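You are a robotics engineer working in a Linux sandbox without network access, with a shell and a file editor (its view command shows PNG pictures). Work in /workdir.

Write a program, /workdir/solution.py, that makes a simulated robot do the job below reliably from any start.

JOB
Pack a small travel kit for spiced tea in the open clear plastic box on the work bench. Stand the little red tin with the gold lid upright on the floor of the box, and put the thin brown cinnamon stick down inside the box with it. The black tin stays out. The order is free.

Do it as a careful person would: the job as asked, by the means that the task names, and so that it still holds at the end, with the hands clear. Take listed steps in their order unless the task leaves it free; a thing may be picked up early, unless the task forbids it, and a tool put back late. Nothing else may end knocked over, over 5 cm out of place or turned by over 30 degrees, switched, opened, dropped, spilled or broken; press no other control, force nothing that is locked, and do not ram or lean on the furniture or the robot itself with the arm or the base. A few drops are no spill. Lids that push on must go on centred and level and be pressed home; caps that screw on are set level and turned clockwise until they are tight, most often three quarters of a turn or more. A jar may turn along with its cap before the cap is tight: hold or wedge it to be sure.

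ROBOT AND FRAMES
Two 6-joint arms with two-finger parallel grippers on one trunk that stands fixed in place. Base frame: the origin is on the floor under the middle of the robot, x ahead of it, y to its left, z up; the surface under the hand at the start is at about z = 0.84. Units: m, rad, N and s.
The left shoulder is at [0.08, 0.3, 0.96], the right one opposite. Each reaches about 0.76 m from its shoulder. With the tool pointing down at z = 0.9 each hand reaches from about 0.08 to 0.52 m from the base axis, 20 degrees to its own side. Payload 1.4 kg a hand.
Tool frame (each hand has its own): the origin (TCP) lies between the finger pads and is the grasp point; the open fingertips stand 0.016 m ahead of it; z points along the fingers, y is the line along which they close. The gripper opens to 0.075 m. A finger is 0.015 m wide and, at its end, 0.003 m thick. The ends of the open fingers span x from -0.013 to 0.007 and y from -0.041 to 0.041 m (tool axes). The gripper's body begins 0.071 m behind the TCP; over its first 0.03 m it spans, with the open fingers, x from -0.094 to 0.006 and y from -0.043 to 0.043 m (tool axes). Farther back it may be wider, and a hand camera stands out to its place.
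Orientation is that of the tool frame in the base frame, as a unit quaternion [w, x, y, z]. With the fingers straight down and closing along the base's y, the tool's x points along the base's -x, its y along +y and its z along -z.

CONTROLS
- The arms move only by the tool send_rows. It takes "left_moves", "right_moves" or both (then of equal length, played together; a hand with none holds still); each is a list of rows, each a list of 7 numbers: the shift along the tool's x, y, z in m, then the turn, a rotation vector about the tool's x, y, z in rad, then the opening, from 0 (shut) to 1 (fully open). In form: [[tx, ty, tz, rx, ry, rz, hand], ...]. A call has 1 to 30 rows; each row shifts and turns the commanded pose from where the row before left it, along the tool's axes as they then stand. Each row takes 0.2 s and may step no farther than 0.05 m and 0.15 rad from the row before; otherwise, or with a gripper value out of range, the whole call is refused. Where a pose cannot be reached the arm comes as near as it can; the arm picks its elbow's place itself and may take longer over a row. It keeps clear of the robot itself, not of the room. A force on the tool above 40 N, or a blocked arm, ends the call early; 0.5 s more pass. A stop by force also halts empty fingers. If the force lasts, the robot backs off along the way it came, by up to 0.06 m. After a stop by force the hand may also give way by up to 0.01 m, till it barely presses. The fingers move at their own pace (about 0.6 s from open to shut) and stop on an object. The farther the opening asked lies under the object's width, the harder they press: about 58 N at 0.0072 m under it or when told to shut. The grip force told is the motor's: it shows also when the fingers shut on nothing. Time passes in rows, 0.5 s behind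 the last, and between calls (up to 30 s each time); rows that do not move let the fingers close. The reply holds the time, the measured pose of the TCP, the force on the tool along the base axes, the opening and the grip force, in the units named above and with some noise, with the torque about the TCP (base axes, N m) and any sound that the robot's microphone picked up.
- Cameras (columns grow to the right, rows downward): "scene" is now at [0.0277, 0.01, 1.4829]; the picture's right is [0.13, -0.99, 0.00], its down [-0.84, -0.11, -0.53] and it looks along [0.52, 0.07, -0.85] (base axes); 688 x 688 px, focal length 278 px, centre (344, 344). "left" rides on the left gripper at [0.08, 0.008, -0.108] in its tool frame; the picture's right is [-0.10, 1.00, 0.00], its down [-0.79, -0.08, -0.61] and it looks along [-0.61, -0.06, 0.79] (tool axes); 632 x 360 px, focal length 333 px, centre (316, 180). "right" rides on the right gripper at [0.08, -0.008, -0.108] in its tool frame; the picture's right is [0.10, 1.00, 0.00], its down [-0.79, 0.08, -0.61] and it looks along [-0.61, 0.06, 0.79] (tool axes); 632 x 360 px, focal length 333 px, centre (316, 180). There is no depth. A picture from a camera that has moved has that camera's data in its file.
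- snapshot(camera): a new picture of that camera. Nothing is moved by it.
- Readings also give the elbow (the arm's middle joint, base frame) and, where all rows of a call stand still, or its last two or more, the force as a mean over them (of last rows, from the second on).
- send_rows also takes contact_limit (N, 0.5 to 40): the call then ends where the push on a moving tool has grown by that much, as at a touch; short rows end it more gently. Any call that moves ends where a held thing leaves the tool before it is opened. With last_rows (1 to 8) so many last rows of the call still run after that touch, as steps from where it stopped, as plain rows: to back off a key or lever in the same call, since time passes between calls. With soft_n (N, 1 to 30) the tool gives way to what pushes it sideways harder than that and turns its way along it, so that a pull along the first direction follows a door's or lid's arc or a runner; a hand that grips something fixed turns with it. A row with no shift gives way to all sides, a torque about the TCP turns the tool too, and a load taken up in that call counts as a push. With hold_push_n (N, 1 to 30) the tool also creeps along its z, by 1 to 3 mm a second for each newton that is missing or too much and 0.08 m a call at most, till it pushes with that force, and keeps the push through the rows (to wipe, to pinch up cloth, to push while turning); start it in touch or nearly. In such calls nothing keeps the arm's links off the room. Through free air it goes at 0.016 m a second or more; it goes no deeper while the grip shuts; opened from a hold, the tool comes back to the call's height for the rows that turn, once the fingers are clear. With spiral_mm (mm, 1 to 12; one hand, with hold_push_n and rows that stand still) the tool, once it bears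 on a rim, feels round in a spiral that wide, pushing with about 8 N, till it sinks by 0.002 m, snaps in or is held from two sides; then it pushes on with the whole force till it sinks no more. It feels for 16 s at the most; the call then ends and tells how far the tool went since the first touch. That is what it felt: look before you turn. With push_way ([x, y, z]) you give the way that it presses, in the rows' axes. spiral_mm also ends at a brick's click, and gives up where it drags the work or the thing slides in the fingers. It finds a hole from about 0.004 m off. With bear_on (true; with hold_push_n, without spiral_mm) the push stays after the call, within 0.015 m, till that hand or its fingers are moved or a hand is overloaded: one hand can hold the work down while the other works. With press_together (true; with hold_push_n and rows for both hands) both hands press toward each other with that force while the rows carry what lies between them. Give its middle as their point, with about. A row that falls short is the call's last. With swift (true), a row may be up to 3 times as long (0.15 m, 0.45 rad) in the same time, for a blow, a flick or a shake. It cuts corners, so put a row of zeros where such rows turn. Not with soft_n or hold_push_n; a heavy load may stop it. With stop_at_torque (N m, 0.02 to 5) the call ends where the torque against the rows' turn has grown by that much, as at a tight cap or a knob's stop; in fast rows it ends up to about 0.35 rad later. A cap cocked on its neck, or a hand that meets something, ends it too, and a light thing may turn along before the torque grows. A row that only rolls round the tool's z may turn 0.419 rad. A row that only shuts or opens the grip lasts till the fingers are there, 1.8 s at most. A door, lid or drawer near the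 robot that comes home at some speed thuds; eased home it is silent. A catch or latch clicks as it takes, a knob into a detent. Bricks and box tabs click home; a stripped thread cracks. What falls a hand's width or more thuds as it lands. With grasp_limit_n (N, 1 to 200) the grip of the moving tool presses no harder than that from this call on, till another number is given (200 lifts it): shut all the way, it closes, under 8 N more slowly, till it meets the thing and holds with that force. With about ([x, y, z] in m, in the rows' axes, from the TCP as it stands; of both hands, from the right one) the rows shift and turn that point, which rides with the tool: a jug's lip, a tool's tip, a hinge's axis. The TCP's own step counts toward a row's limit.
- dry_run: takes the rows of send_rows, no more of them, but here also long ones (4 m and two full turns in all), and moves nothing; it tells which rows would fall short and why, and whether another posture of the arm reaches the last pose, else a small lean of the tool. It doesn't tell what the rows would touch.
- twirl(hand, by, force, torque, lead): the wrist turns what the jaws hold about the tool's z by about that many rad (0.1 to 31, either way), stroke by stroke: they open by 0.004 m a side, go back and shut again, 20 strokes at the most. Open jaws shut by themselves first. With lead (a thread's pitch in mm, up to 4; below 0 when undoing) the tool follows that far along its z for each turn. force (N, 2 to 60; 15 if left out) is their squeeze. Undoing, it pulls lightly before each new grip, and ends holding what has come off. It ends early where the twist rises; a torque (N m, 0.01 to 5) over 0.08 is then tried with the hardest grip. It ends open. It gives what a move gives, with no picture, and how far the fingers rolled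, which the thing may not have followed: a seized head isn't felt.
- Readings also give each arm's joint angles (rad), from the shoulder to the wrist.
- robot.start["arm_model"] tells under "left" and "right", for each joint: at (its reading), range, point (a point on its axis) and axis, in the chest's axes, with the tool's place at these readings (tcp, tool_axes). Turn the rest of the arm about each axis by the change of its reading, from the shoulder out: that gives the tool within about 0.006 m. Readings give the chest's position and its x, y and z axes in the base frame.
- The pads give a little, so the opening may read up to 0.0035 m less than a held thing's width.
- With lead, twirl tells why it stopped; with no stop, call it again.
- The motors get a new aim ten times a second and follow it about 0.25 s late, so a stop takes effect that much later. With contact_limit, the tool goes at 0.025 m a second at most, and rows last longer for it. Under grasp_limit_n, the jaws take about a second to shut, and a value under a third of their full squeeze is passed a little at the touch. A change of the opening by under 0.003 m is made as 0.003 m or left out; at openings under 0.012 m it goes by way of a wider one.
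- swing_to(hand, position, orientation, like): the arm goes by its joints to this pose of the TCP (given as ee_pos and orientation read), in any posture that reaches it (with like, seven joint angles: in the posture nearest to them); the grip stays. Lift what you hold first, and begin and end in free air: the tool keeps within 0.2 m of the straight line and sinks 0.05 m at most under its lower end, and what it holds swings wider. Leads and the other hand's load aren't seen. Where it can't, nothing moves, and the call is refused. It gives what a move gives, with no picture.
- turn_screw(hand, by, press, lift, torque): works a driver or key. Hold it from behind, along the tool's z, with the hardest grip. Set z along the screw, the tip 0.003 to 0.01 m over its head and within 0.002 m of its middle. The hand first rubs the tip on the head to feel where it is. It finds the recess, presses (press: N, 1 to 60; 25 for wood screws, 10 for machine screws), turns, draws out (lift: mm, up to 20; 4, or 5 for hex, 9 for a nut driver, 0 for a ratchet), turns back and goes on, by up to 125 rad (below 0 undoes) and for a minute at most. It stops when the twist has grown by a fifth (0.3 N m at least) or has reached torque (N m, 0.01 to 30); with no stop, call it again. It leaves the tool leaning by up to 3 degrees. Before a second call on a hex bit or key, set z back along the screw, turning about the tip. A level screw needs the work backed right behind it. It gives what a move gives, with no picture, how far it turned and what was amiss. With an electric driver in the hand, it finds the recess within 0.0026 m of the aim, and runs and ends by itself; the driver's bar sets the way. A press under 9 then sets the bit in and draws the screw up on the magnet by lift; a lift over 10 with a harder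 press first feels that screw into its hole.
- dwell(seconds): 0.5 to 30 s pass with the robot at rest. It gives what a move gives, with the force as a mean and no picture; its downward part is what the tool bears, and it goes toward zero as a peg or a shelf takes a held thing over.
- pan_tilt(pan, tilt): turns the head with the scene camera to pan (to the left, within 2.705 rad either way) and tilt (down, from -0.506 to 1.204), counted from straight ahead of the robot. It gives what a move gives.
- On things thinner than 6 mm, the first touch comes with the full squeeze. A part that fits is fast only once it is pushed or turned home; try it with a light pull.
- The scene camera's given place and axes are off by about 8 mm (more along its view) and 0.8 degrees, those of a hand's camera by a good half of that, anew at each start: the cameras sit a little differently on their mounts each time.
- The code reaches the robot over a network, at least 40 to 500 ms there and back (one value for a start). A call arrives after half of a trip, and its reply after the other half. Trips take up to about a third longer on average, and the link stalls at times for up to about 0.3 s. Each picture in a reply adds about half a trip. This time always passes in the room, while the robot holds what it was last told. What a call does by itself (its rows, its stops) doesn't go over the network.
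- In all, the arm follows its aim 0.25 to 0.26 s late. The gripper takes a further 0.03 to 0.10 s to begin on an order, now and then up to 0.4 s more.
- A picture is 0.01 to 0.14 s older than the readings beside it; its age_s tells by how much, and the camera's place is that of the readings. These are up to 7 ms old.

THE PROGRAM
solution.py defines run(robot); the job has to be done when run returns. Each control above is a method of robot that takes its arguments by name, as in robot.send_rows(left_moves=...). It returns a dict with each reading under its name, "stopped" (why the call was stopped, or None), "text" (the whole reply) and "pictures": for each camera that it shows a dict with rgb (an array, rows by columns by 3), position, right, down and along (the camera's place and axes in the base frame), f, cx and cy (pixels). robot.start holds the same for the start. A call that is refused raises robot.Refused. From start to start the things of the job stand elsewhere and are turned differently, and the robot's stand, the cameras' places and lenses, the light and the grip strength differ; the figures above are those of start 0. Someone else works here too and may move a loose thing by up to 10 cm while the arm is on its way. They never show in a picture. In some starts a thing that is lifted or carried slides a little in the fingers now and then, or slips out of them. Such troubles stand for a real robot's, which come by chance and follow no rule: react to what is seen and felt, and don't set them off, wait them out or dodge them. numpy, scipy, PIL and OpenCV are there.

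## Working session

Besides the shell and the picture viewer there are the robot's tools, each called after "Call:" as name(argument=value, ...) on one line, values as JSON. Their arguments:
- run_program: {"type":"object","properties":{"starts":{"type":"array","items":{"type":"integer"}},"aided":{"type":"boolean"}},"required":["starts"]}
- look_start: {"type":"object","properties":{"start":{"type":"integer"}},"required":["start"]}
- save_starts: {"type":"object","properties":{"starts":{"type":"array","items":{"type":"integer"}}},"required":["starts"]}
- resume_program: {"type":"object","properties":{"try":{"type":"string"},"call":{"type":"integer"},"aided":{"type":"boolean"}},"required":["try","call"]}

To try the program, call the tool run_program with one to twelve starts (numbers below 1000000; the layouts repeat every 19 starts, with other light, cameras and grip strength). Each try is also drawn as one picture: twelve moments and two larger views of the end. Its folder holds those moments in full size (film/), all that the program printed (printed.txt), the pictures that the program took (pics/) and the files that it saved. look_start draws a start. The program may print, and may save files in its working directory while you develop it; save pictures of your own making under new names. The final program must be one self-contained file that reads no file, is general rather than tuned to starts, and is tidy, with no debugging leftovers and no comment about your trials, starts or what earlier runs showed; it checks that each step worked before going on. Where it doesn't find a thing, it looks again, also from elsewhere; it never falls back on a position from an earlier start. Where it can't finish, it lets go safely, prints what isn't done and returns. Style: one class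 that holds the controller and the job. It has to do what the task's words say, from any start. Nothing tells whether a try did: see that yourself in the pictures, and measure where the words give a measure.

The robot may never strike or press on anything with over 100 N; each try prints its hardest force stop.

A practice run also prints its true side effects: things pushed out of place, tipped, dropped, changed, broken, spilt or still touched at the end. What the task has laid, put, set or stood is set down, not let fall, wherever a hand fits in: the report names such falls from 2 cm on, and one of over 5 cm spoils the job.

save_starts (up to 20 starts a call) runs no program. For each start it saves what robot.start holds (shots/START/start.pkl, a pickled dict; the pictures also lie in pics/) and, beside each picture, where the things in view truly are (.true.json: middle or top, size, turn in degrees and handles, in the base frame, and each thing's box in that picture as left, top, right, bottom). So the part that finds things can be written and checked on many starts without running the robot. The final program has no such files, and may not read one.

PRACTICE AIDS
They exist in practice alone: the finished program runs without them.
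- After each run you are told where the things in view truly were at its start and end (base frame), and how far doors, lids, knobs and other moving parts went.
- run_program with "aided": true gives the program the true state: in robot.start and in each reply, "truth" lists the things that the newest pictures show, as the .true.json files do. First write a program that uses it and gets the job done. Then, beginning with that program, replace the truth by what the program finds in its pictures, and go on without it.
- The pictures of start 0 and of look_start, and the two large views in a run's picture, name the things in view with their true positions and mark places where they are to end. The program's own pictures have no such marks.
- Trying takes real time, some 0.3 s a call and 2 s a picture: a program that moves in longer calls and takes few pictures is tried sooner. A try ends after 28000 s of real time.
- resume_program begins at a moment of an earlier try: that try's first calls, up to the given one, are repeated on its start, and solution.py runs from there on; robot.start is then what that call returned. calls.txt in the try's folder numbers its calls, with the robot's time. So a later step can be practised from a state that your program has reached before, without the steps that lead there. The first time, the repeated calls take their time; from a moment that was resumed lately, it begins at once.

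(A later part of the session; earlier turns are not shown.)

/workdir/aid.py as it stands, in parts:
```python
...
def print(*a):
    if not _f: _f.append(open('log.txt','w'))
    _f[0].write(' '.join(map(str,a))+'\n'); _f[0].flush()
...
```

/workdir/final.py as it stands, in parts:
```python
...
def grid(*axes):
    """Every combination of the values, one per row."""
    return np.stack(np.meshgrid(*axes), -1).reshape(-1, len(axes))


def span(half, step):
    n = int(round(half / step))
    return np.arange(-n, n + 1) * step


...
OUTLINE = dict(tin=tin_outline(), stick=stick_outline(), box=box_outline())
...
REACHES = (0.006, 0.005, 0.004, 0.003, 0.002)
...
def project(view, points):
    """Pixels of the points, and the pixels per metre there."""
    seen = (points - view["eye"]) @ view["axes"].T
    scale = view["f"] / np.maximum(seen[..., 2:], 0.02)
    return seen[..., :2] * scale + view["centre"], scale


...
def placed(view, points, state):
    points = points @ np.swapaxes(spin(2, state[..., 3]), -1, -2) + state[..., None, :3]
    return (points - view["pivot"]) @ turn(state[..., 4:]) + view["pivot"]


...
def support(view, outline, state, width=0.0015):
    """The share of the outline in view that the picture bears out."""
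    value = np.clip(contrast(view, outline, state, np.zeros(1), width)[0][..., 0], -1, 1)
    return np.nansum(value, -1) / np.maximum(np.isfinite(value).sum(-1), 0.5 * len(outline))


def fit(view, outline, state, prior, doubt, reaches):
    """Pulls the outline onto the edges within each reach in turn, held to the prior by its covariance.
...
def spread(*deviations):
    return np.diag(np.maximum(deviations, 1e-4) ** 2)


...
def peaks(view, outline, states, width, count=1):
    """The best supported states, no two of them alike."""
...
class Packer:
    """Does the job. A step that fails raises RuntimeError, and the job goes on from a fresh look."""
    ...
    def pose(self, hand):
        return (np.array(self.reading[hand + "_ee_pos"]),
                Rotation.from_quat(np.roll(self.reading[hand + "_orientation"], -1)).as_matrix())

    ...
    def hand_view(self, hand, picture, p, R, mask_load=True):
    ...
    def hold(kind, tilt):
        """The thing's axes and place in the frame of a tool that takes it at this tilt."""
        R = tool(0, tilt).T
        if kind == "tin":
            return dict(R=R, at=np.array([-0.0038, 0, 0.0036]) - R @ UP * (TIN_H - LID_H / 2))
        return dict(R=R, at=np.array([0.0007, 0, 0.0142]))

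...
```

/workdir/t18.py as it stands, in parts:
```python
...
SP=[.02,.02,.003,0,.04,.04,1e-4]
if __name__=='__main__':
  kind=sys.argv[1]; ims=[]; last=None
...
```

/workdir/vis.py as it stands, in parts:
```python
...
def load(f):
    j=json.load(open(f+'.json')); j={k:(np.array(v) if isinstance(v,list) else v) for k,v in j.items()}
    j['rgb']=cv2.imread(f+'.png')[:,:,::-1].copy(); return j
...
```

Call:
run_program(starts=[0,2,5], aided=true)

```text
start 0: the program ran to its end; ended at 286 s after 148 calls; force stops 0; side effects: none; picture: runs/011_start0/film.png
truly, at the start (base frame, m): rooibos tea caddy middle [0.59, 0.011, 0.861], turned 90.0 degrees; food box middle [0.588, 0.211, 0.87], turned -52.0 degrees; lid middle [0.59, -0.099, 0.88], turned 90.0 degrees; black tea caddy middle [0.59, -0.099, 0.861], turned 90.0 degrees; lid middle [0.59, 0.011, 0.88], turned 90.0 degrees; coffee mill crank middle [0.63, 0.598, 0.996], turned to -0.0 degrees (shut 0.0, open 360.0); granite mortar middle [0.78, -0.4, 0.878], turned -90.0 degrees; coffee bean jar middle [0.78, 0.4, 0.89], turned -90.0 degrees; pestle middle [0.8, -0.285, 0.912], turned 90.0 degrees; soda flask middle [0.8, 0.315, 0.93], turned -90.0 degrees
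truly, at the end (base frame, m): rooibos tea caddy middle [0.601, 0.175, 0.865], turned 75.0 degrees; food box top [0.586, 0.188, 0.844], turned -53.0 degrees; cinnamon stick middle [0.57, 0.214, 0.85], turned 0.0 degrees; food box middle [0.586, 0.188, 0.87], turned -53.0 degrees; coffee mill crank middle [0.63, 0.598, 0.996], turned to -0.0 degrees (shut 0.0, open 360.0)
truly, parts that move: coffee mill crank turns from 0 (shut) to 360 (open) degrees: -0 at the start, -0 to -0 on the way, -0 at the end; vacuum canister lid turns from 0 (shut) to 100 (open) degrees: -0 at the start, -0 to -0 on the way, -0 at the end; soda sealing head turns from 0 (shut) to 80 (open) degrees: 0.2 at the start, 0.2 to 0.2 on the way, 0.2 at the end; vacuum canister pump slides from 0 (shut) to 40 (open) mm: -0 at the start, -0 to -0 on the way, -0 at the end; air release button slides from 0 (shut) to 3 (open) mm: -0 at the start, -0 to -0 on the way, -0 at the end
Setback: LookupError('this tin is not the red one')
Setback: RuntimeError('the red tin is not between the fingers')
packed ['box', 'stick']

start 2: the program crashed; ended at 129 s after 83 calls; force stops 0; side effects: food box was pushed out of place; picture: runs/011_start2/film.png
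truly, at the start (base frame, m): rooibos tea caddy middle [0.54, -0.326, 0.861], turned 90.0 degrees; food box top [0.449, -0.195, 0.844], turned -77.0 degrees; cinnamon stick middle [0.572, -0.09, 0.846], turned 61.0 degrees; food box middle [0.449, -0.195, 0.87], turned -77.0 degrees; lid middle [0.54, -0.326, 0.88], turned 90.0 degrees; coffee bean jar middle [0.73, 0.4, 0.89], turned -90.0 degrees; soda flask middle [0.75, 0.315, 0.93], turned -90.0 degrees; soda siphon stand middle [0.768, 0.18, 0.995], turned -90.0 degrees; granite mortar middle [0.73, -0.4, 0.878], turned -90.0 degrees; pestle middle [0.75, -0.285, 0.912], turned 90.0 degrees; garlic clove middle [0.7, -0.511, 0.847], turned 120.0 degrees
truly, at the end (base frame, m): rooibos tea caddy middle [0.403, -0.116, 0.865], turned 155.0 degrees; food box top [0.433, -0.146, 0.844], turned -59.0 degrees; cinnamon stick middle [0.572, -0.09, 0.846], turned 61.0 degrees; food box middle [0.433, -0.146, 0.87], turned -59.0 degrees; lid middle [0.403, -0.116, 0.884], turned 155.0 degrees; black tea caddy middle [0.54, -0.436, 0.861], turned 90.0 degrees; vacuum canister lid middle [0.746, -0.1, 0.934], turned to -0.0 degrees (shut 0.0, open 100.0); vacuum canister middle [0.75, -0.1, 0.883], turned -90.0 degrees; vacuum canister pump middle [0.75, -0.1, 1.008], slid to -0.0 (shut 0.0, open 0.04); pestle middle [0.75, -0.285, 0.912], turned 90.0 degrees; coffee mill crank middle [0.58, 0.598, 0.996], turned to -0.0 degrees (shut 0.0, open 360.0); granite mortar middle [0.73, -0.4, 0.878], turned -90.0 degrees
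truly, parts that move: soda sealing head turns from 0 (shut) to 80 (open) degrees: 0.2 at the start, 0.2 to 0.2 on the way, 0.2 at the end; coffee mill crank turns from 0 (shut) to 360 (open) degrees: -0 at the start, -0 to -0 on the way, -0 at the end; vacuum canister lid turns from 0 (shut) to 100 (open) degrees: -0 at the start, -0 to -0 on the way, -0 at the end; vacuum canister pump slides from 0 (shut) to 40 (open) mm: -0 at the start, -0 to -0 on the way, -0 at the end; nutcracker ram slides from -2 (shut) to 38 (open) mm: 0 at the start, 0 to 0 on the way, 0 at the end; air release button slides from 0 (shut) to 3 (open) mm: -0 at the start, -0 to -0 on the way, -0 at the end
Setback: LookupError('this tin is not the red one')
Setback: RuntimeError('the red tin is not between the fingers')
Traceback (most recent call last):
  File "solution.py", line 893, in run
    try: P.work()
         ~~~~~~^^
  File "solution.py", line 820, in work
    self.park(hand)
    ~~~~~~~~~^^^^^^
  File "solution.py", line 490, in park
    self.rise(hand)
    ~~~~~~~~~^^^^^^
  File "solution.py", line 482, in rise
    self.send(hand, [self.reachable(hand, np.r_[p[:2], z], R) for z in steps])
    ~~~~~~~~~^^^^^^^^^^^^^^^^^^^^^^^^^^^^^^^^^^^^^^^^^^^^^^^^^^^^^^^^^^^^^^^^^
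  File "solution.py", line 459, in send
    raise RuntimeError(f"the {hand} arm was stopped: {self.reading['stopped']}")
RuntimeError: the right arm was stopped: stopped in row 4 (right hand): the held thing left the tool; the commanded pose is now the measured one

start 5: the program ran to its end; ended at 262 s after 112 calls; force stops 0; side effects: none; picture: runs/011_start5/film.png
truly, at the start (base frame, m): rooibos tea caddy middle [0.481, -0.15, 0.861], turned 90.0 degrees; food box top [0.5, 0.014, 0.844], turned -168.0 degrees; cinnamon stick middle [0.385, 0.123, 0.846], turned -157.0 degrees; food box middle [0.5, 0.014, 0.87], turned -168.0 degrees; lid middle [0.481, -0.26, 0.88], turned 90.0 degrees; black tea caddy middle [0.481, -0.26, 0.861], turned 90.0 degrees; lid middle [0.481, -0.15, 0.88], turned 90.0 degrees; garlic clove middle [0.66, -0.515, 0.847], turned 90.0 degrees; granite mortar middle [0.73, -0.4, 0.878], turned -90.0 degrees; coffee bean jar middle [0.73, 0.4, 0.89], turned -90.0 degrees; pestle middle [0.75, -0.285, 0.912], turned 90.0 degrees; soda flask middle [0.75, 0.315, 0.93], turned -90.0 degrees; coffee mill crank middle [0.58, 0.598, 0.996], turned to -0.0 degrees (shut 0.0, open 360.0); air release button middle [0.75, -0.14, 0.944], slid to -0.0 (shut 0.0, open 0.003); vacuum canister lid middle [0.746, -0.1, 0.934], turned to -0.0 degrees (shut 0.0, open 100.0); vacuum canister middle [0.75, -0.1, 0.883], turned -90.0 degrees
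truly, at the end (base frame, m): rooibos tea caddy middle [0.47, 0.002, 0.865], turned -180.0 degrees; cinnamon stick middle [0.385, 0.123, 0.846], turned -157.0 degrees; food box middle [0.495, 0.01, 0.87], turned -169.0 degrees; lid middle [0.481, -0.26, 0.88], turned 90.0 degrees; coffee mill crank middle [0.58, 0.598, 0.996], turned to 0.2 degrees (shut 0.0, open 360.0); black tea caddy middle [0.481, -0.26, 0.861], turned 90.0 degrees
truly, parts that move: coffee mill crank turns from 0 (shut) to 360 (open) degrees: -0 at the start, -0 to 0.2 on the way, 0.2 at the end; air release button slides from 0 (shut) to 3 (open) mm: -0 at the start, -0 to -0 on the way, -0 at the end; vacuum canister lid turns from 0 (shut) to 100 (open) degrees: -0 at the start, -0 to -0 on the way, -0 at the end; vacuum canister pump slides from 0 (shut) to 40 (open) mm: -0 at the start, -0 to -0 on the way, -0 at the end; soda sealing head turns from 0 (shut) to 80 (open) degrees: 0.2 at the start, 0.2 to 0.2 on the way, 0.2 at the end
Setback: LookupError('the red tin is not where it was seen')
Setback: LookupError('this tin is not the red one')
Setback: LookupError('this tin is not the red one')
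Setback: LookupError('this tin is not the red one')
Setback: LookupError('this tin is not the red one')
packed ['box']
```

```bash
cd /workdir && for d in runs/011_*; do echo $d; cat $d/log.txt; done; cat lv.py
```

```text
runs/011_start0
  14.8 survey box [10.7 -1.4 -1.1] -0.2° | stick [13.1 -0.5 -0.7] -0.0° | tin [11.1 -0.2 -0.1] | black [11.1  0.2 -0.5]
  14.8 plan tin left score -1.8 tilt 37 pick [-30.   0.] place (array([36.,  0.]), array([70.,  0.]))
  28.2     #1 search 0.93 red 0.62 tin [-0.6 -4.8  6.2] w[1.5 3.1]
  30.8   #2 track tin [-2.1 -6.4  8. ] w[1.6 2.9]
  37.4   #3 track tin [-1.6 -8.5  8.5] w[1.4 3.3]
  41.9   #4 load tilt -47.6 off [18.8 -0.4  0.3] w 0.0497
  45.4 pick done
  50.2     #5 load tilt -49.9 off [21.4 -0.6  0.2] w 0.0497
  50.2     #5 search 0.64 red -0.13 box [-1.   0.5  3.5] 1.9°
  58.3     #6 load tilt -48.8 off [20.4 -0.5  0.2] w 0.0497
  58.3   #6 track box [-2.8 -1.1  4.1] 1.9°
  80.5   touch 6.0 xy [ 6.7 -1.4] F [0.5, 0.3, 0.1]
  88.0     >> TRUTH tin moved [-10.   0.   0.] to [593. 195. 844.] tilt 0
  88.0     >> TRUTH box moved [-9.  2.  0.] to [579. 210. 840.] tilt 0
  88.0   release done
  91.2       #7 search 0.57 red -0.10 box [ 7.6 -2.5  0.3] 2.8°
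  91.2     #7 search 0.79 red -0.00 tin [2.6 6.6 2. ]
  91.2     #7 search 0.61 red 0.62 stick [ 176.3 -209.7    4. ] 4.5° w[0.1 1.3]
  91.2   inspect [('tin', array([10.4,  4.1,  5.8]), 'true [20.3  2.9  4. ]')]
  91.2 place done
 100.7 survey box [11.  -2.1 -1.7] -0.5° | tin [6.2 6.6 0.2] | stick [13.1 -0.5 -0.6] 0.0° | black [11.   0.3 -0.4]
 100.7 plan stick left score -2.5 tilt 22 pick [0. 0.] place (array([-38.,   5.]), array([36.,  0.]))
 108.5     #9 search 1.00 red 0.33 stick [2.  8.9 1.5] 0.4° w[1.5 1.4]
 111.2   #10 track stick [1.8 3.1 2.6] 1.1° w[0.6 1.2]
 117.1   #11 track stick [0.2 1.9 3.2] 1.0° w[0.6 1.1]
 129.5   touch -3.3 xy [ 0.3 -0.1] F [0.5, 1.0, 3.8]
 134.3   #12 load tilt -36.6 off [-8.   0.1 -2.2] w 0.0097
 137.9 pick done
 142.2     #13 load tilt -25.3 off [-8.2  0.3  6.5] w 0.0097
 142.2     #13 search 0.65 red -0.15 box [-3.3 -4.   3.2] 0.4° w[0.2 2.8]
 151.0     #14 load tilt -32.9 off [-5.7 -0.1 -1.3] w 0.0097
 151.0   #14 track box [ 2.  -2.   4.6] 0.4° w[0.4 3.1]
 181.0   touch 8.0 xy [ 3.6 -3. ] F [-1.1, 0.0, 9.4]
 185.3     >> TRUTH tin moved [-9.  0.  0.] to [579. 195. 844.] tilt 0
 185.3     >> TRUTH stick moved [-11.  -2.   0.] to [548. 235. 850.] tilt 0
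 185.3     >> TRUTH box moved [-10.  -1.   0.] to [563. 209. 840.] tilt 0
 185.3   release done
 187.5       #15 search 0.78 red -0.07 box [-1.2 -6.6  7.8] 0.9° w[0.3 3.3]
 187.5     #15 search 0.67 red -0.03 tin [-0.8 -4.7  7.4] w[0.3 3.3]
 187.5     #15 search 0.69 red 0.32 stick [-1.7 -5.2  6.4] 0.9° w[0.4 3.3]
 187.5   inspect [('stick', array([-31. ,   5.7,   8.5]), 'true [-29.6   4.7  10. ]')]
 187.5 place done
 200.4 survey box [10.7 -1.7 -1.5] -1.3° | stick [11.2  0.3 -2.9] -1.3° | tin [  22.1 -293.8   -4.4] | black [  6.  294.9  -0.2]
 200.4 plan tin left score -15.0 tilt 42 pick [-30.   0.] place (array([-36.,   0.]), array([0., 0.]))
 214.4     #17 search 0.81 red 0.09 tin [  20.2 -308.5    5.4] w[0.8 1.4]
 214.4 PRINT Setback: LookupError('this tin is not the red one')
 228.2 survey box [10.8 -1.5 -1.6] -1.2° | stick [11.3  0.4 -3.1] -1.3° | tin [16.8  0.9 -4.2] | black [11.   0.2 -0.4]
 228.2 plan tin left score -14.8 tilt 27 pick [-70.   0.] place (array([33.,  0.]), array([70.,  0.]))
 239.6     #19 search 0.94 red 0.87 tin [ 0.9 -1.8  1.4] w[0.6 2.7]
 244.8   #20 track tin [ 0.2 -1.6  3.3] w[0.4 2.7]
 248.6   >> TRUTH tin moved [ 9. -5.  0.] to [588. 190. 844.] tilt 0
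 248.6   >> TRUTH stick moved [12. -3.  0.] to [560. 232. 850.] tilt 0
 248.6   >> TRUTH box moved [10. -4.  0.] to [573. 205. 840.] tilt 0
 256.8   #21 track tin [-1.1 -4.5  4.9] w[1.4 1.8]
 259.3   >> TRUTH tin moved [ 8. -6.  0.] to [599. 182. 844.] tilt 7
 259.3   >> TRUTH stick moved [ 7. -7.  2.] to [569. 223. 853.] tilt 7
 259.3   >> TRUTH box moved [ 9. -6.  0.] to [585. 197. 839.] tilt 7
 273.0   >> TRUTH tin moved [11. -5.  0.] to [610. 174. 844.] tilt 1
 273.0   >> TRUTH stick moved [ 2. -6. -1.] to [572. 214. 850.] tilt 0
 273.0   >> TRUTH box moved [ 1. -6.  1.] to [586. 188. 840.] tilt 0
 274.2 PRINT Setback: RuntimeError('the red tin is not between the fingers')
 285.3 PRINT packed ['box', 'stick']
runs/011_start2
  13.6 survey box [-2.6  7.5 -1.5] 1.5° | stick [-4.   7.5 -0.8] 0.6° | tin [-0.8  8.8 -1.1] | black [ 0.3  9.9 -1.3]
  13.6 plan tin right score -0.8 tilt 22 pick [30.  0.] place (array([-33.,   0.]), array([100.,   0.]))
  22.5     #1 search 0.88 red 0.69 tin [0.1 3.4 0.4] w[1.1 2. ]
  24.3   #2 track tin [ 0.4 -1.   1.3] w[1.2 1.9]
  29.5   #3 track tin [ 0.2 -2.5  1.7] w[1.1 1.9]
  33.0   #4 load tilt -20.4 off [ 1.1 -0.7  0.1] w 0.0499
  35.6 pick done
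  38.7     #5 load tilt -20.1 off [ 1.  -0.9  0.3] w 0.0499
  38.7     #5 search 0.83 red -0.18 box [-5.   4.  -1.8] 3.7° w[0.4 3.1]
  43.8     #6 load tilt -20.0 off [ 1.3 -0.9  0. ] w 0.0499
  43.8   #6 track box [0.  3.2 0.6] 3.7° w[-0.3  3.1]
  61.2   touch 0.6 xy [2.7 0.7] F [3.0, 1.1, 5.3]
  63.6   release done
  65.9       #7 search 0.73 red -0.12 box [ 0.8  8.6 -1. ] 3.1°
  65.9     #7 search 0.62 red -0.01 tin [-0.5  8.6 -0.7]
  65.9     #7 search 0.51 red 0.12 stick [-75.7 -76.    2.2] 21.3°
  65.9   inspect []
  65.9 place done
  74.7 survey box [-2.5  7.6 -1.7] 2.4° | stick [-4.7  8.  -0.8] 0.3° | tin [ 100.4 -265.2   -5.3] | black [-98.3 281.7  -1. ]
  74.7 plan tin right score -4.5 tilt 22 pick [30.  0.] place (array([-36.,   0.]), array([-170.,    0.]))
  82.8     #9 search 0.88 red 0.08 tin [ 100.4 -272.6   -3.3] w[2.2 1.8]
  82.8 PRINT Setback: LookupError('this tin is not the red one')
  90.1 survey box [-2.6  7.7 -1.5] 2.4° | stick [-4.6  7.9 -0.8] 0.2° | tin [ 1.7  6.7 -5.1] | black [ 0.4  9.9 -1.3]
  90.1 plan tin right score -14.0 tilt 22 pick [130.   0.] place (array([-33.,   0.]), array([100.,   0.]))
 102.0     #11 search 0.93 red 0.69 tin [-2.3  5.4 -3.4] w[-2.4  2.4]
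 105.0   #12 track tin [-0.1  6.1 -0.8] w[-2.4  2.7]
 108.9   >> TRUTH tin moved [-8.  0.  0.] to [ 432. -161.  844.] tilt 7
 111.1   >> TRUTH tin moved [-6.  2. -1.] to [ 426. -158.  843.] tilt 7
 114.5   #13 track tin [-0.1  6.4  1.6] w[-3.1  4.3]
 125.8   >> TRUTH tin moved [-1. 28. -2.] to [ 422. -121.  841.] tilt 33
 125.8   >> TRUTH box moved [ 2. 28. -3.] to [ 444. -157.  835.] tilt 32
 126.7 PRINT Setback: RuntimeError('the red tin is not between the fingers')
 128.7 >> TRUTH box moved [-11.  11.   5.] to [ 433. -146.  840.] tilt 0
 128.7 Traceback (most recent call last):
  File "solution.py", line 893, in run
    try: P.work()
         ~~~~~~^^
  File "solution.py", line 820, in work
    self.park(hand)
    ~~~~~~~~~^^^^^^
  File "solution.py", line 490, in park
    self.rise(hand)
    ~~~~~~~~~^^^^^^
  File "solution.py", line 482, in rise
    self.send(hand, [self.reachable(hand, np.r_[p[:2], z], R) for z in steps])
    ~~~~~~~~~^^^^^^^^^^^^^^^^^^^^^^^^^^^^^^^^^^^^^^^^^^^^^^^^^^^^^^^^^^^^^^^^^
  File "solution.py", line 459, in send
    raise RuntimeError(f"the {hand} arm was stopped: {self.reading['stopped']}")
RuntimeError: the right arm was stopped: stopped in row 4 (right hand): the held thing left the tool; the commanded pose is now the measured one

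runs/011_start5
  14.2 survey box [-14.3  -8.4  -4.3] 0.1° | stick [-12.9 -10.1  -1. ] 0.6° | tin [-12.9  -5.9  -0.2] | black [-12.5  -3.9  -1.3]
  14.2 plan tin right score -1.0 tilt 27 pick [40.  0.] place (array([-33.,   0.]), array([100.,   0.]))
  23.2     #1 search 0.92 red 0.65 tin [ 2.3 -1.1  3.2] w[-4.  3.]
  26.7   #2 track tin [-0.5  2.5  4.8] w[-4.1  2.5]
  32.4   #3 track tin [-1.3  3.7  5.4] w[-4.3  2.6]
  36.2   #4 load tilt -23.5 off [1.8 1.9 3.3] w 0.0503
  39.1 pick done
  44.8     #5 load tilt -22.7 off [1.7 2.4 3.4] w 0.0503
  44.8     #5 search 0.82 red -0.02 box [11.4 -9.4 -1.5] -3.3° w[-4.4 -0.4]
  50.0     #6 load tilt -22.8 off [2.  2.3 3.1] w 0.0503
  50.0   #6 track box [ 6.7 -3.4 -3.9] -2.6° w[-5.  -0.3]
  64.0   touch 8.7 xy [-0.6  0.4] F [-8.6, -4.8, -2.8]
  65.2     >> TRUTH box moved [-4. -3.  0.] to [495.  10. 840.] tilt 0
  66.6   release done
  68.8       #7 search 0.78 red -0.08 box [ 7.4 -5.7  2.6] -4.8° w[-3.7  0. ]
  68.8     #7 search 0.48 red 0.02 tin [ 6.2 -2.7  3.1] w[-3.7  0.1]
  68.8     #7 search 0.47 red 0.03 stick [105.9 -66.3   6.2] -15.4° w[-3.7  0. ]
  68.8   inspect []
  68.8 place done
  85.5 survey box [-8.8 -9.3 -4.5] 0.5° | stick [ -8.7 -11.6  -1. ] 0.2° | tin [159.9 573.4  -4.4] | black [-6.7 -5.2 -1.7]
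  85.5 plan tin left score -2.6 tilt 42 pick [-20.   0.] place (array([36.,  0.]), array([-90.,   0.]))
  94.6     #10 search 0.43 red 0.72 tin [163.6 615.6  -4.6] w[-2.2 -0.5]
  94.6 PRINT Setback: LookupError('the red tin is not where it was seen')
 121.3 survey box [-8.4 -9.3 -5.1] 0.2° | stick [-13.  -10.4  -1.1] -0.6° | tin [  -1.4 -265.7   -5.3]
 121.3 plan tin right score -0.9 tilt 27 pick [40.  0.] place (array([-33.,   0.]), array([100.,   0.]))
 129.6     #16 search 0.94 red 0.03 tin [  19.4 -264.5   -2.5] w[-3.  2.]
 129.6 PRINT Setback: LookupError('this tin is not the red one')
 156.0 survey box [-8.8 -9.3 -4.4] 0.2° | stick [-12.7 -10.5  -1. ] -1.0° | tin [   4.4 -266.9   -5.6]
 156.0 plan tin right score -0.9 tilt 27 pick [40.  0.] place (array([-33.,   0.]), array([100.,   0.]))
 164.3     #22 search 0.96 red 0.04 tin [  19.9 -264.4   -2.4] w[-3.1  1.9]
 164.3 PRINT Setback: LookupError('this tin is not the red one')
 190.2 survey box [-8.8 -9.4 -4.6] 0.2° | stick [-13.1 -10.2  -1.1] -0.9° | tin [-11.3  -8.1  -4.4] | black [-14.8  -3.3  -1.3]
 190.2 plan tin left score -13.7 tilt 27 pick [10.  0.] place (array([33.,  0.]), array([-80.,   0.]))
 203.9     #28 search 0.77 red -0.01 tin [ 6.   6.8 -1.2] w[-1.7 -1.1]
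 203.9 PRINT Setback: LookupError('this tin is not the red one')
 236.0 survey box [-8.8 -9.5 -5.1] 0.4° | stick [ -8.7 -11.6  -1. ] 0.1° | tin [-11.2  -8.3  -4.4] | black [-14.7  -3.4  -1.4]
 236.0 plan tin left score -13.7 tilt 27 pick [10.  0.] place (array([33.,  0.]), array([-80.,   0.]))
 249.8     #34 search 0.76 red -0.01 tin [ 5.4  7.  -1.3] w[-1.8 -1. ]
 249.8 PRINT Setback: LookupError('this tin is not the red one')
 261.6 PRINT packed ['box']
import sys,pickle,cv2,numpy as np
# lv.py run cols scale [tags]
L=pickle.load(open(sys.argv[1]+'/log.pkl','rb'))['log']; cols=int(sys.argv[2]); sc=float(sys.argv[3]); ims=[]
for i,e in enumerate(L):
    if sys.argv[4:] and not any(t in e['tag'] or t==str(i) for t in sys.argv[4:]): continue
    im=e['pic']['rgb'][:,:,::-1]
    if e['cam']=='scene': im=cv2.resize(im[230:470,133:555],(632,360),interpolation=cv2.INTER_CUBIC)
    im=cv2.resize(im,None,fx=sc,fy=sc,interpolation=cv2.INTER_AREA)
    cv2.putText(im,f"{i} {e['tag']}",(3,im.shape[0]-6),0,0.5,(255,255,0),1); ims.append(im)
while len(ims)%cols: ims.append(np.zeros_like(ims[0]))
cv2.imwrite('v/a.png',np.vstack([np.hstack(ims[i:i+cols]) for i in range(0,len(ims),cols)]))
```

```bash
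cd /workdir && python lv.py runs/011_start0 3 0.8 1 2 3 4 5 6 7 12 13 14 15 17
```

```text
(no output)
```

View /workdir/v/a.png

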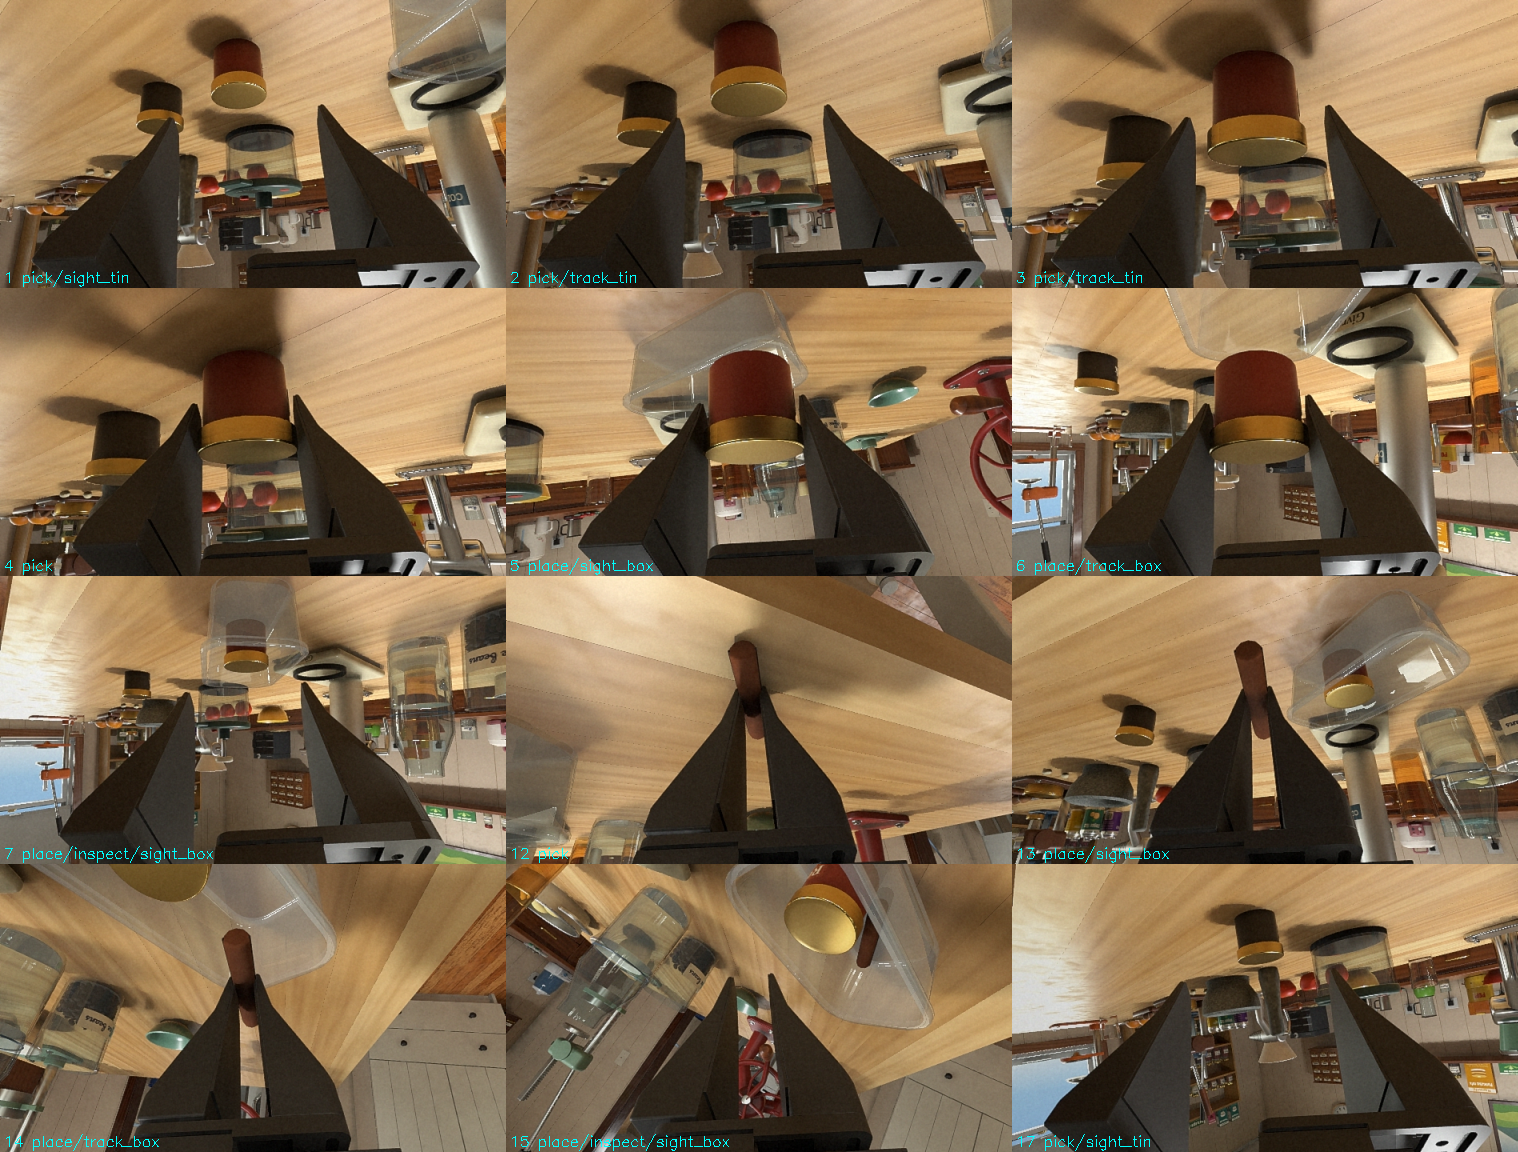

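```bash
cd /workdir && cat > ov.py <<'EOF'
import sys,pickle,cv2,numpy as np
import final as F
# ov.py run cols scale [tags]: pictures with the fits drawn in
def packer(D):
    class R: start=D['start']
    return F.Packer(R())
def draw(im,view,kind,state,col,k=1):
    px=F.project(view,F.placed(view,F.OUTLINE[kind][:,:3],state))[0]
    for p in px: cv2.circle(im,(int(round((p[0]+.5)*k-.5)),int(round((p[1]+.5)*k-.5))),1 if k<1.5 else 2,col,-1)
def view_of(P,e,**k):
    P.reading=e['reading']; P.load=e['load']; h=e['cam']
    return P.hand_view(h,e['pic'],*P.pose(h),**k)
if __name__=='__main__':
    D=pickle.load(open(sys.argv[1]+'/log.pkl','rb')); L=D['log']; cols=int(sys.argv[2]); sc=float(sys.argv[3]); ims=[]; P=packer(D)
    for i,e in enumerate(L):
        if sys.argv[4:] and not any((t in e['tag'] and not t.isdigit()) or t==str(i) for t in sys.argv[4:]): continue
        im=e['pic']['rgb'][:,:,::-1].copy()
        if e['cam']=='scene': im=cv2.resize(cv2.resize(im[230:470,133:555],(632,360),interpolation=cv2.INTER_CUBIC),None,fx=sc,fy=sc)
        else:
            im=cv2.resize(im,None,fx=sc,fy=sc,interpolation=cv2.INTER_AREA if sc<1 else cv2.INTER_CUBIC)
            v=view_of(P,e)
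            for kind,st in e['fits']: draw(im,v,kind,st,dict(box=(255,0,0),tin=(0,255,0),stick=(255,0,255))[kind],sc)
            if e.get('held'):
                h=e['held']; R=h['R'].T; p=-R@h['at']
                draw(im,P.hand_view(e['cam'],e['pic'],p,R),h['kind'],np.zeros(7),(255,255,0),sc)
            im=im[::-1,::-1].copy()
        cv2.putText(im,f"{i} {e['tag']}",(3,im.shape[0]-6),0,0.5,(255,255,0),1); ims.append(im)
    while len(ims)%cols: ims.append(np.zeros_like(ims[0]))
    cv2.imwrite('v/a.png',np.vstack([np.hstack(ims[i:i+cols]) for i in range(0,len(ims),cols)]))
EOF
python ov.py runs/011_start0 2 1.3 3 4 6 7 13 14
```

```text
(no output)
```

View /workdir/v/a.png

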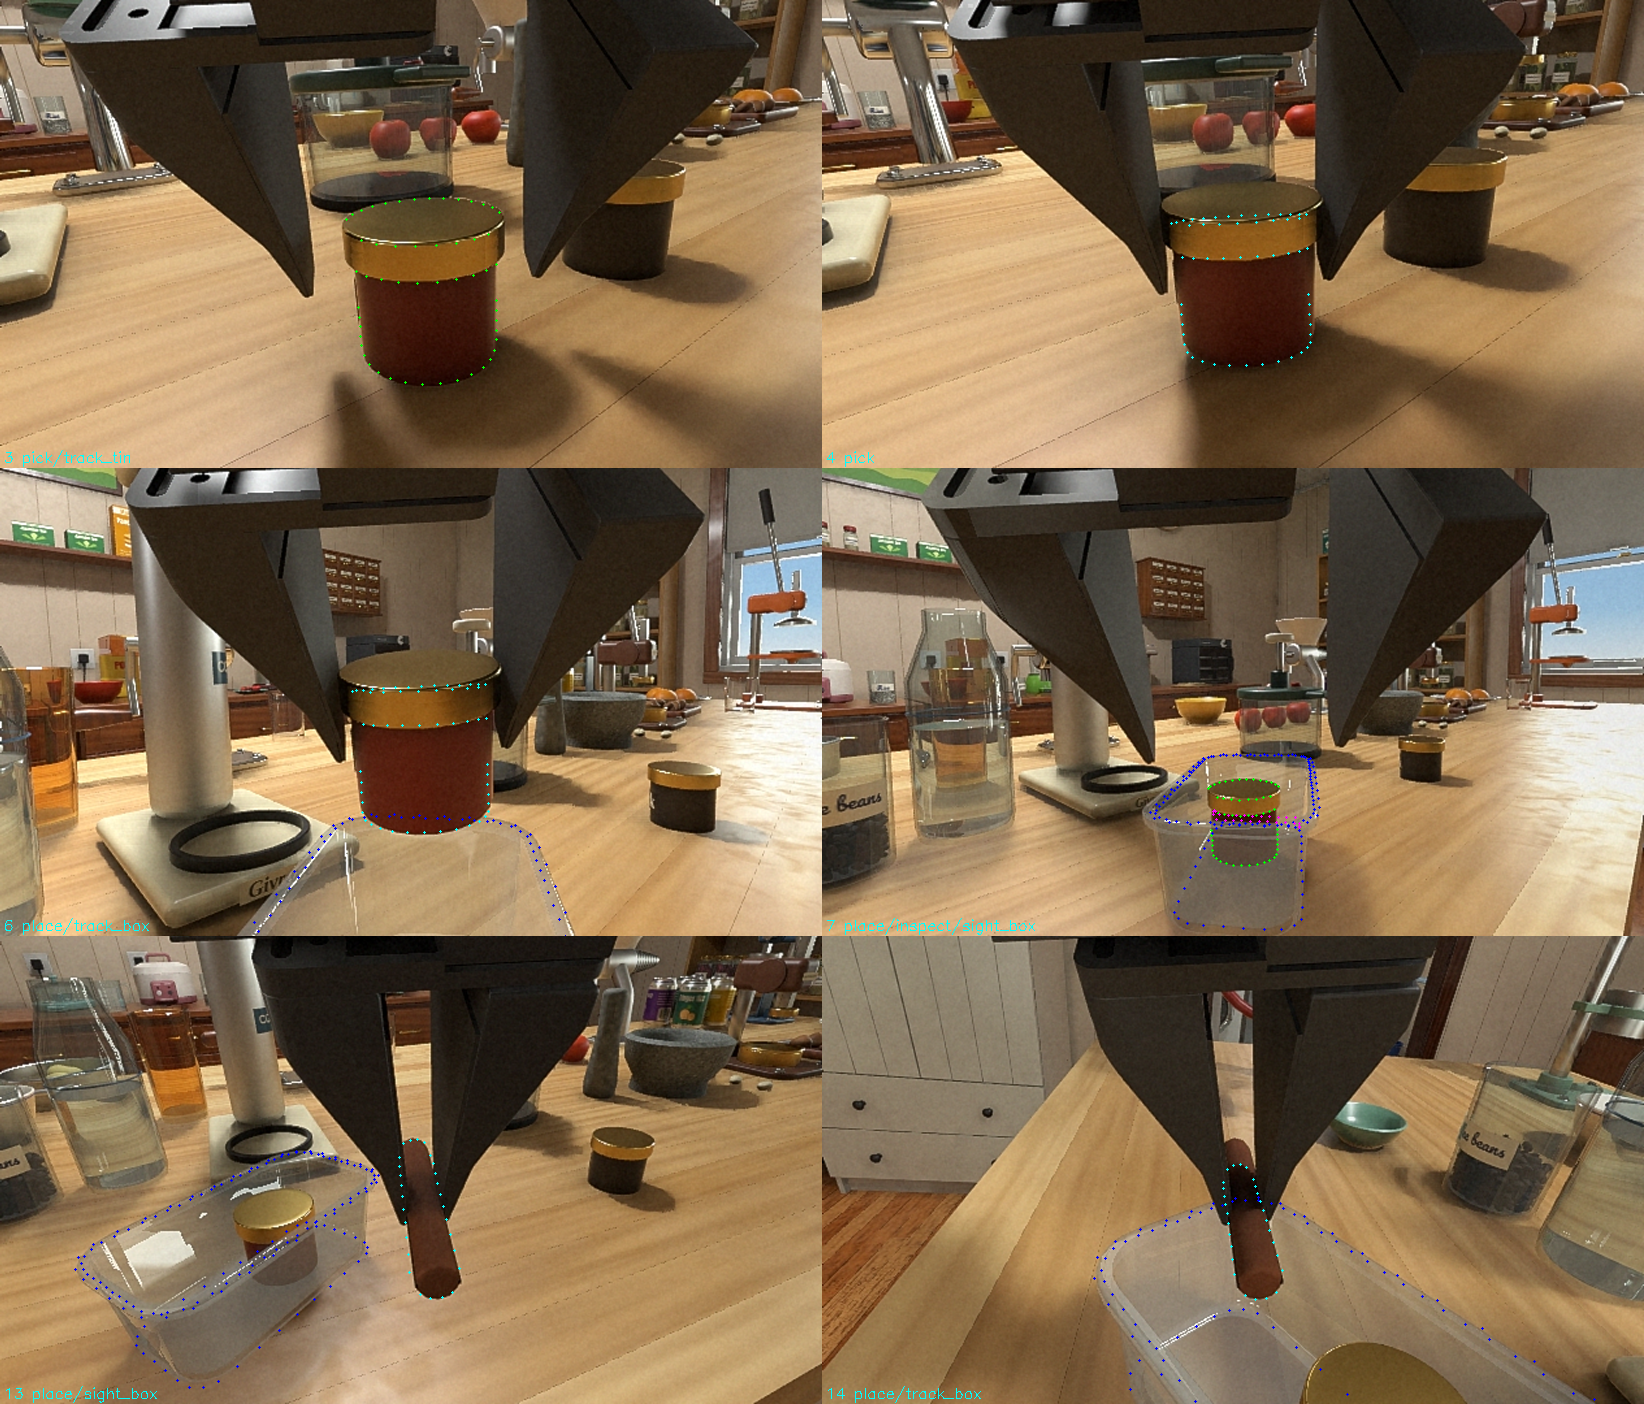

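```bash
cd /workdir && cat > t22.py <<'EOF'
import pickle,sys,numpy as np,final as F,ov
from final import *
np.set_printoptions(precision=1,suppress=True,linewidth=200)
for run,idx,tilt in (('011_start0',(4,5,6),37),('011_start0',(12,13,14),22),('011_start2',(4,5,6),22),('011_start5',(4,5,6),27)):
    D=pickle.load(open(f'runs/{run}/log.pkl','rb')); P=ov.packer(D)
    for i in idx:
        e=D['log'][i]; kind=e['load']['kind']; h=P.hold(kind,np.radians(tilt)); P.reading=e['reading']; P.load=None
        R=h['R'].T; p=-R@h['at']; view=P.hand_view(e['cam'],e['pic'],p,R); o=OUTLINE[kind]
        slides = grid(span(0.024, 0.003), 0, span(0.012, 0.003), 0, 0, span(0.42, 0.07), 0)
        doubt = spread(0.005, 0.001, 0.003, 0.03 * (kind == "stick"), 0.03, 0.08, 0)
        print(run,i,kind,'tool tilt',np.degrees(np.arccos(-P.pose(e['cam'])[1][2,2])).round(1),'nominal',support(view,o,np.zeros(7)).round(2))
        for s in [np.zeros(7)] + peaks(view, o, slides, 0.002, 3):
            f=fit(view,o,s,s,doubt,REACHES[2:])[0]; print('    ',s[[0,2]]*1e3,np.degrees(s[5]).round(),'->',f[:3]*1e3,np.degrees(f[3:6]),support(view,o,f).round(2))
EOF
python t22.py
```

```text
011_start0 4 tin tool tilt 36.7 nominal 0.28
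     [0. 0.] 0.0 -> [ 6.7 -0.3 -4.8] [0.  0.3 1.7] 0.49
     [15.  3.] -12.0 -> [18.  -1.   1.5] [ -0.   -0.8 -10.7] 0.95
     [3. 6.] 4.0 -> [ 3.3 -0.2  6.5] [ 0.  -0.2  3.5] 0.94
     [21.  0.] -8.0 -> [18.8 -1.   1.3] [ -0.   -0.9 -10.6] 0.96
011_start0 5 tin tool tilt 39.4 nominal 0.02
     [0. 0.] 0.0 -> [ 8.6 -0.4 -5.9] [ 0.  -0.2  0.4] 0.36
     [6. 6.] 4.0 -> [ 3.4 -0.1  6.6] [ 0.  -0.1  4.2] 0.93
     [18.  0.] -8.0 -> [21.1 -1.3  1.2] [ -0.   -0.8 -12.3] 0.95
     [3. 6.] 8.0 -> [ 3.3 -0.1  6.6] [0.  0.1 4.5] 0.92
011_start0 6 tin tool tilt 49.1 nominal 0.02
     [0. 0.] 0.0 -> [ 7.4 -0.3 -5.4] [ 0.  -0.3  2.1] 0.39
     [24.  0.] -12.0 -> [20.5 -1.3  1.3] [ -0.   -1.4 -12. ] 0.99
     [18.  0.] -8.0 -> [18.7 -0.9  1.3] [ -0.   -0.7 -10.3] 0.94
     [21.  3.] -16.0 -> [20.3 -1.1  1.4] [ -0.   -1.2 -12. ] 0.98
011_start0 12 stick tool tilt 22.7 nominal 0.86
     [0. 0.] 0.0 -> [-0.3 -0.3  0.3] [-0.   0.2  1.7] 0.86
     [-6.  0.] -16.0 -> [-4.8  0.3 -0.6] [ -1.3  -0.1 -14.6] 1.0
     [ 3. -6.] -12.0 -> [ 3.4 -0.5 -5.4] [ -0.4   0.6 -11.5] 1.0
     [ 0. -3.] 4.0 -> [ 1.6 -0.4 -1.8] [0.2 0.4 3.1] 0.86
011_start0 13 stick tool tilt 28.2 nominal 0.86
     [0. 0.] 0.0 -> [ 0.  -0.1  0.6] [-0.5  0.1  0.9] 0.86
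     [-3. -3.] -24.0 -> [-1.5 -0.5 -5.2] [ -1.7   0.7 -24.1] 0.91
     [ 0. -6.] -20.0 -> [ 1.2 -0.6 -6.6] [ -1.5   0.9 -22.8] 0.91
     [ 6. -6.] 8.0 -> [ 5.1 -0.5 -5.3] [0.7 0.6 5.1] 0.86
011_start0 14 stick tool tilt 26.3 nominal 0.86
     [0. 0.] 0.0 -> [ 0.4 -0.3 -0.1] [-0.   0.2  1.6] 0.86
     [-9.  3.] -12.0 -> [-4.7  0.1  0.6] [ -0.4  -0.2 -11.5] 1.0
     [ 0. -3.] -8.0 -> [ 1.6 -0.3 -3.3] [-0.2  0.2 -9.2] 1.0
     [ 3. -6.] -4.0 -> [ 4.4 -0.5 -5.4] [-0.1  0.6 -7.9] 1.0
011_start2 4 tin tool tilt 22.4 nominal 0.82
     [0. 0.] 0.0 -> [ 1.1 -0.1  0. ] [-0.   0.9  1.6] 0.9
     [3. 0.] 0.0 -> [ 1.2 -0.  -0.1] [-0.   0.8  1.6] 0.9
     [0. 0.] 4.0 -> [ 1.  -0.1  0. ] [-0.   0.8  1.7] 0.9
     [ 21. -12.] -8.0 -> [14.2  0.5 -9.3] [ 0.   0.7 -5.6] 0.78
011_start2 5 tin tool tilt 19.5 nominal 0.82
     [0. 0.] 0.0 -> [1.  0.2 0.2] [-0.   1.4  2. ] 0.88
     [ 6. -3.] 0.0 -> [ 1.5  0.2 -0.2] [-0.   1.4  1.9] 0.88
     [0. 0.] 4.0 -> [1.1 0.2 0.1] [-0.   1.4  2. ] 0.88
     [-6.  9.] 8.0 -> [-4.5  0.   5.7] [-0.   0.9  4.9] 0.77
011_start2 6 tin tool tilt 20.0 nominal 0.88
     [0. 0.] 0.0 -> [ 1.2  0.2 -0.1] [-0.   1.3  1.9] 0.92
     [ 6. -3.] 0.0 -> [ 1.6  0.2 -0.4] [-0.   1.4  1.9] 0.92
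     [0. 0.] 4.0 -> [ 1.2  0.2 -0.1] [-0.   1.3  2.1] 0.92
     [0. 0.] 8.0 -> [ 1.2  0.2 -0.1] [-0.   1.3  2.1] 0.92
011_start5 4 tin tool tilt 27.4 nominal 0.13
     [0. 0.] 0.0 -> [1.7 0.1 3. ] [-0.  -2.5  3.5] 0.93
     [3. 3.] 4.0 -> [1.9 0.1 3. ] [-0.  -2.6  3.6] 0.93
     [3. 3.] 0.0 -> [1.8 0.1 3.1] [-0.  -2.7  3.5] 0.93
     [0. 3.] 8.0 -> [1.6 0.2 3.1] [-0.  -2.4  4. ] 0.93
011_start5 5 tin tool tilt 23.0 nominal 0.05
     [0. 0.] 0.0 -> [1.6 0.6 3. ] [-0.  -2.3  4.3] 0.94
     [0. 3.] 4.0 -> [1.4 0.6 3.2] [-0.  -2.3  4.4] 0.93
     [-6.  9.] 8.0 -> [-2.7  0.3  7.3] [-0.  -1.5  6.8] 0.88
     [3. 3.] 0.0 -> [1.6 0.6 3.1] [-0.  -2.2  4.2] 0.93
011_start5 6 tin tool tilt 25.8 nominal 0.05
     [0. 0.] 0.0 -> [2.  0.5 2.6] [-0.  -2.3  4.1] 0.95
     [3. 3.] 4.0 -> [2.  0.5 2.8] [-0.  -2.3  4.3] 0.94
     [3. 3.] 0.0 -> [2.  0.5 2.7] [-0.  -2.2  4.2] 0.94
     [-3.  9.] 8.0 -> [1.3 0.5 3.3] [-0.  -2.3  4.5] 0.92
```

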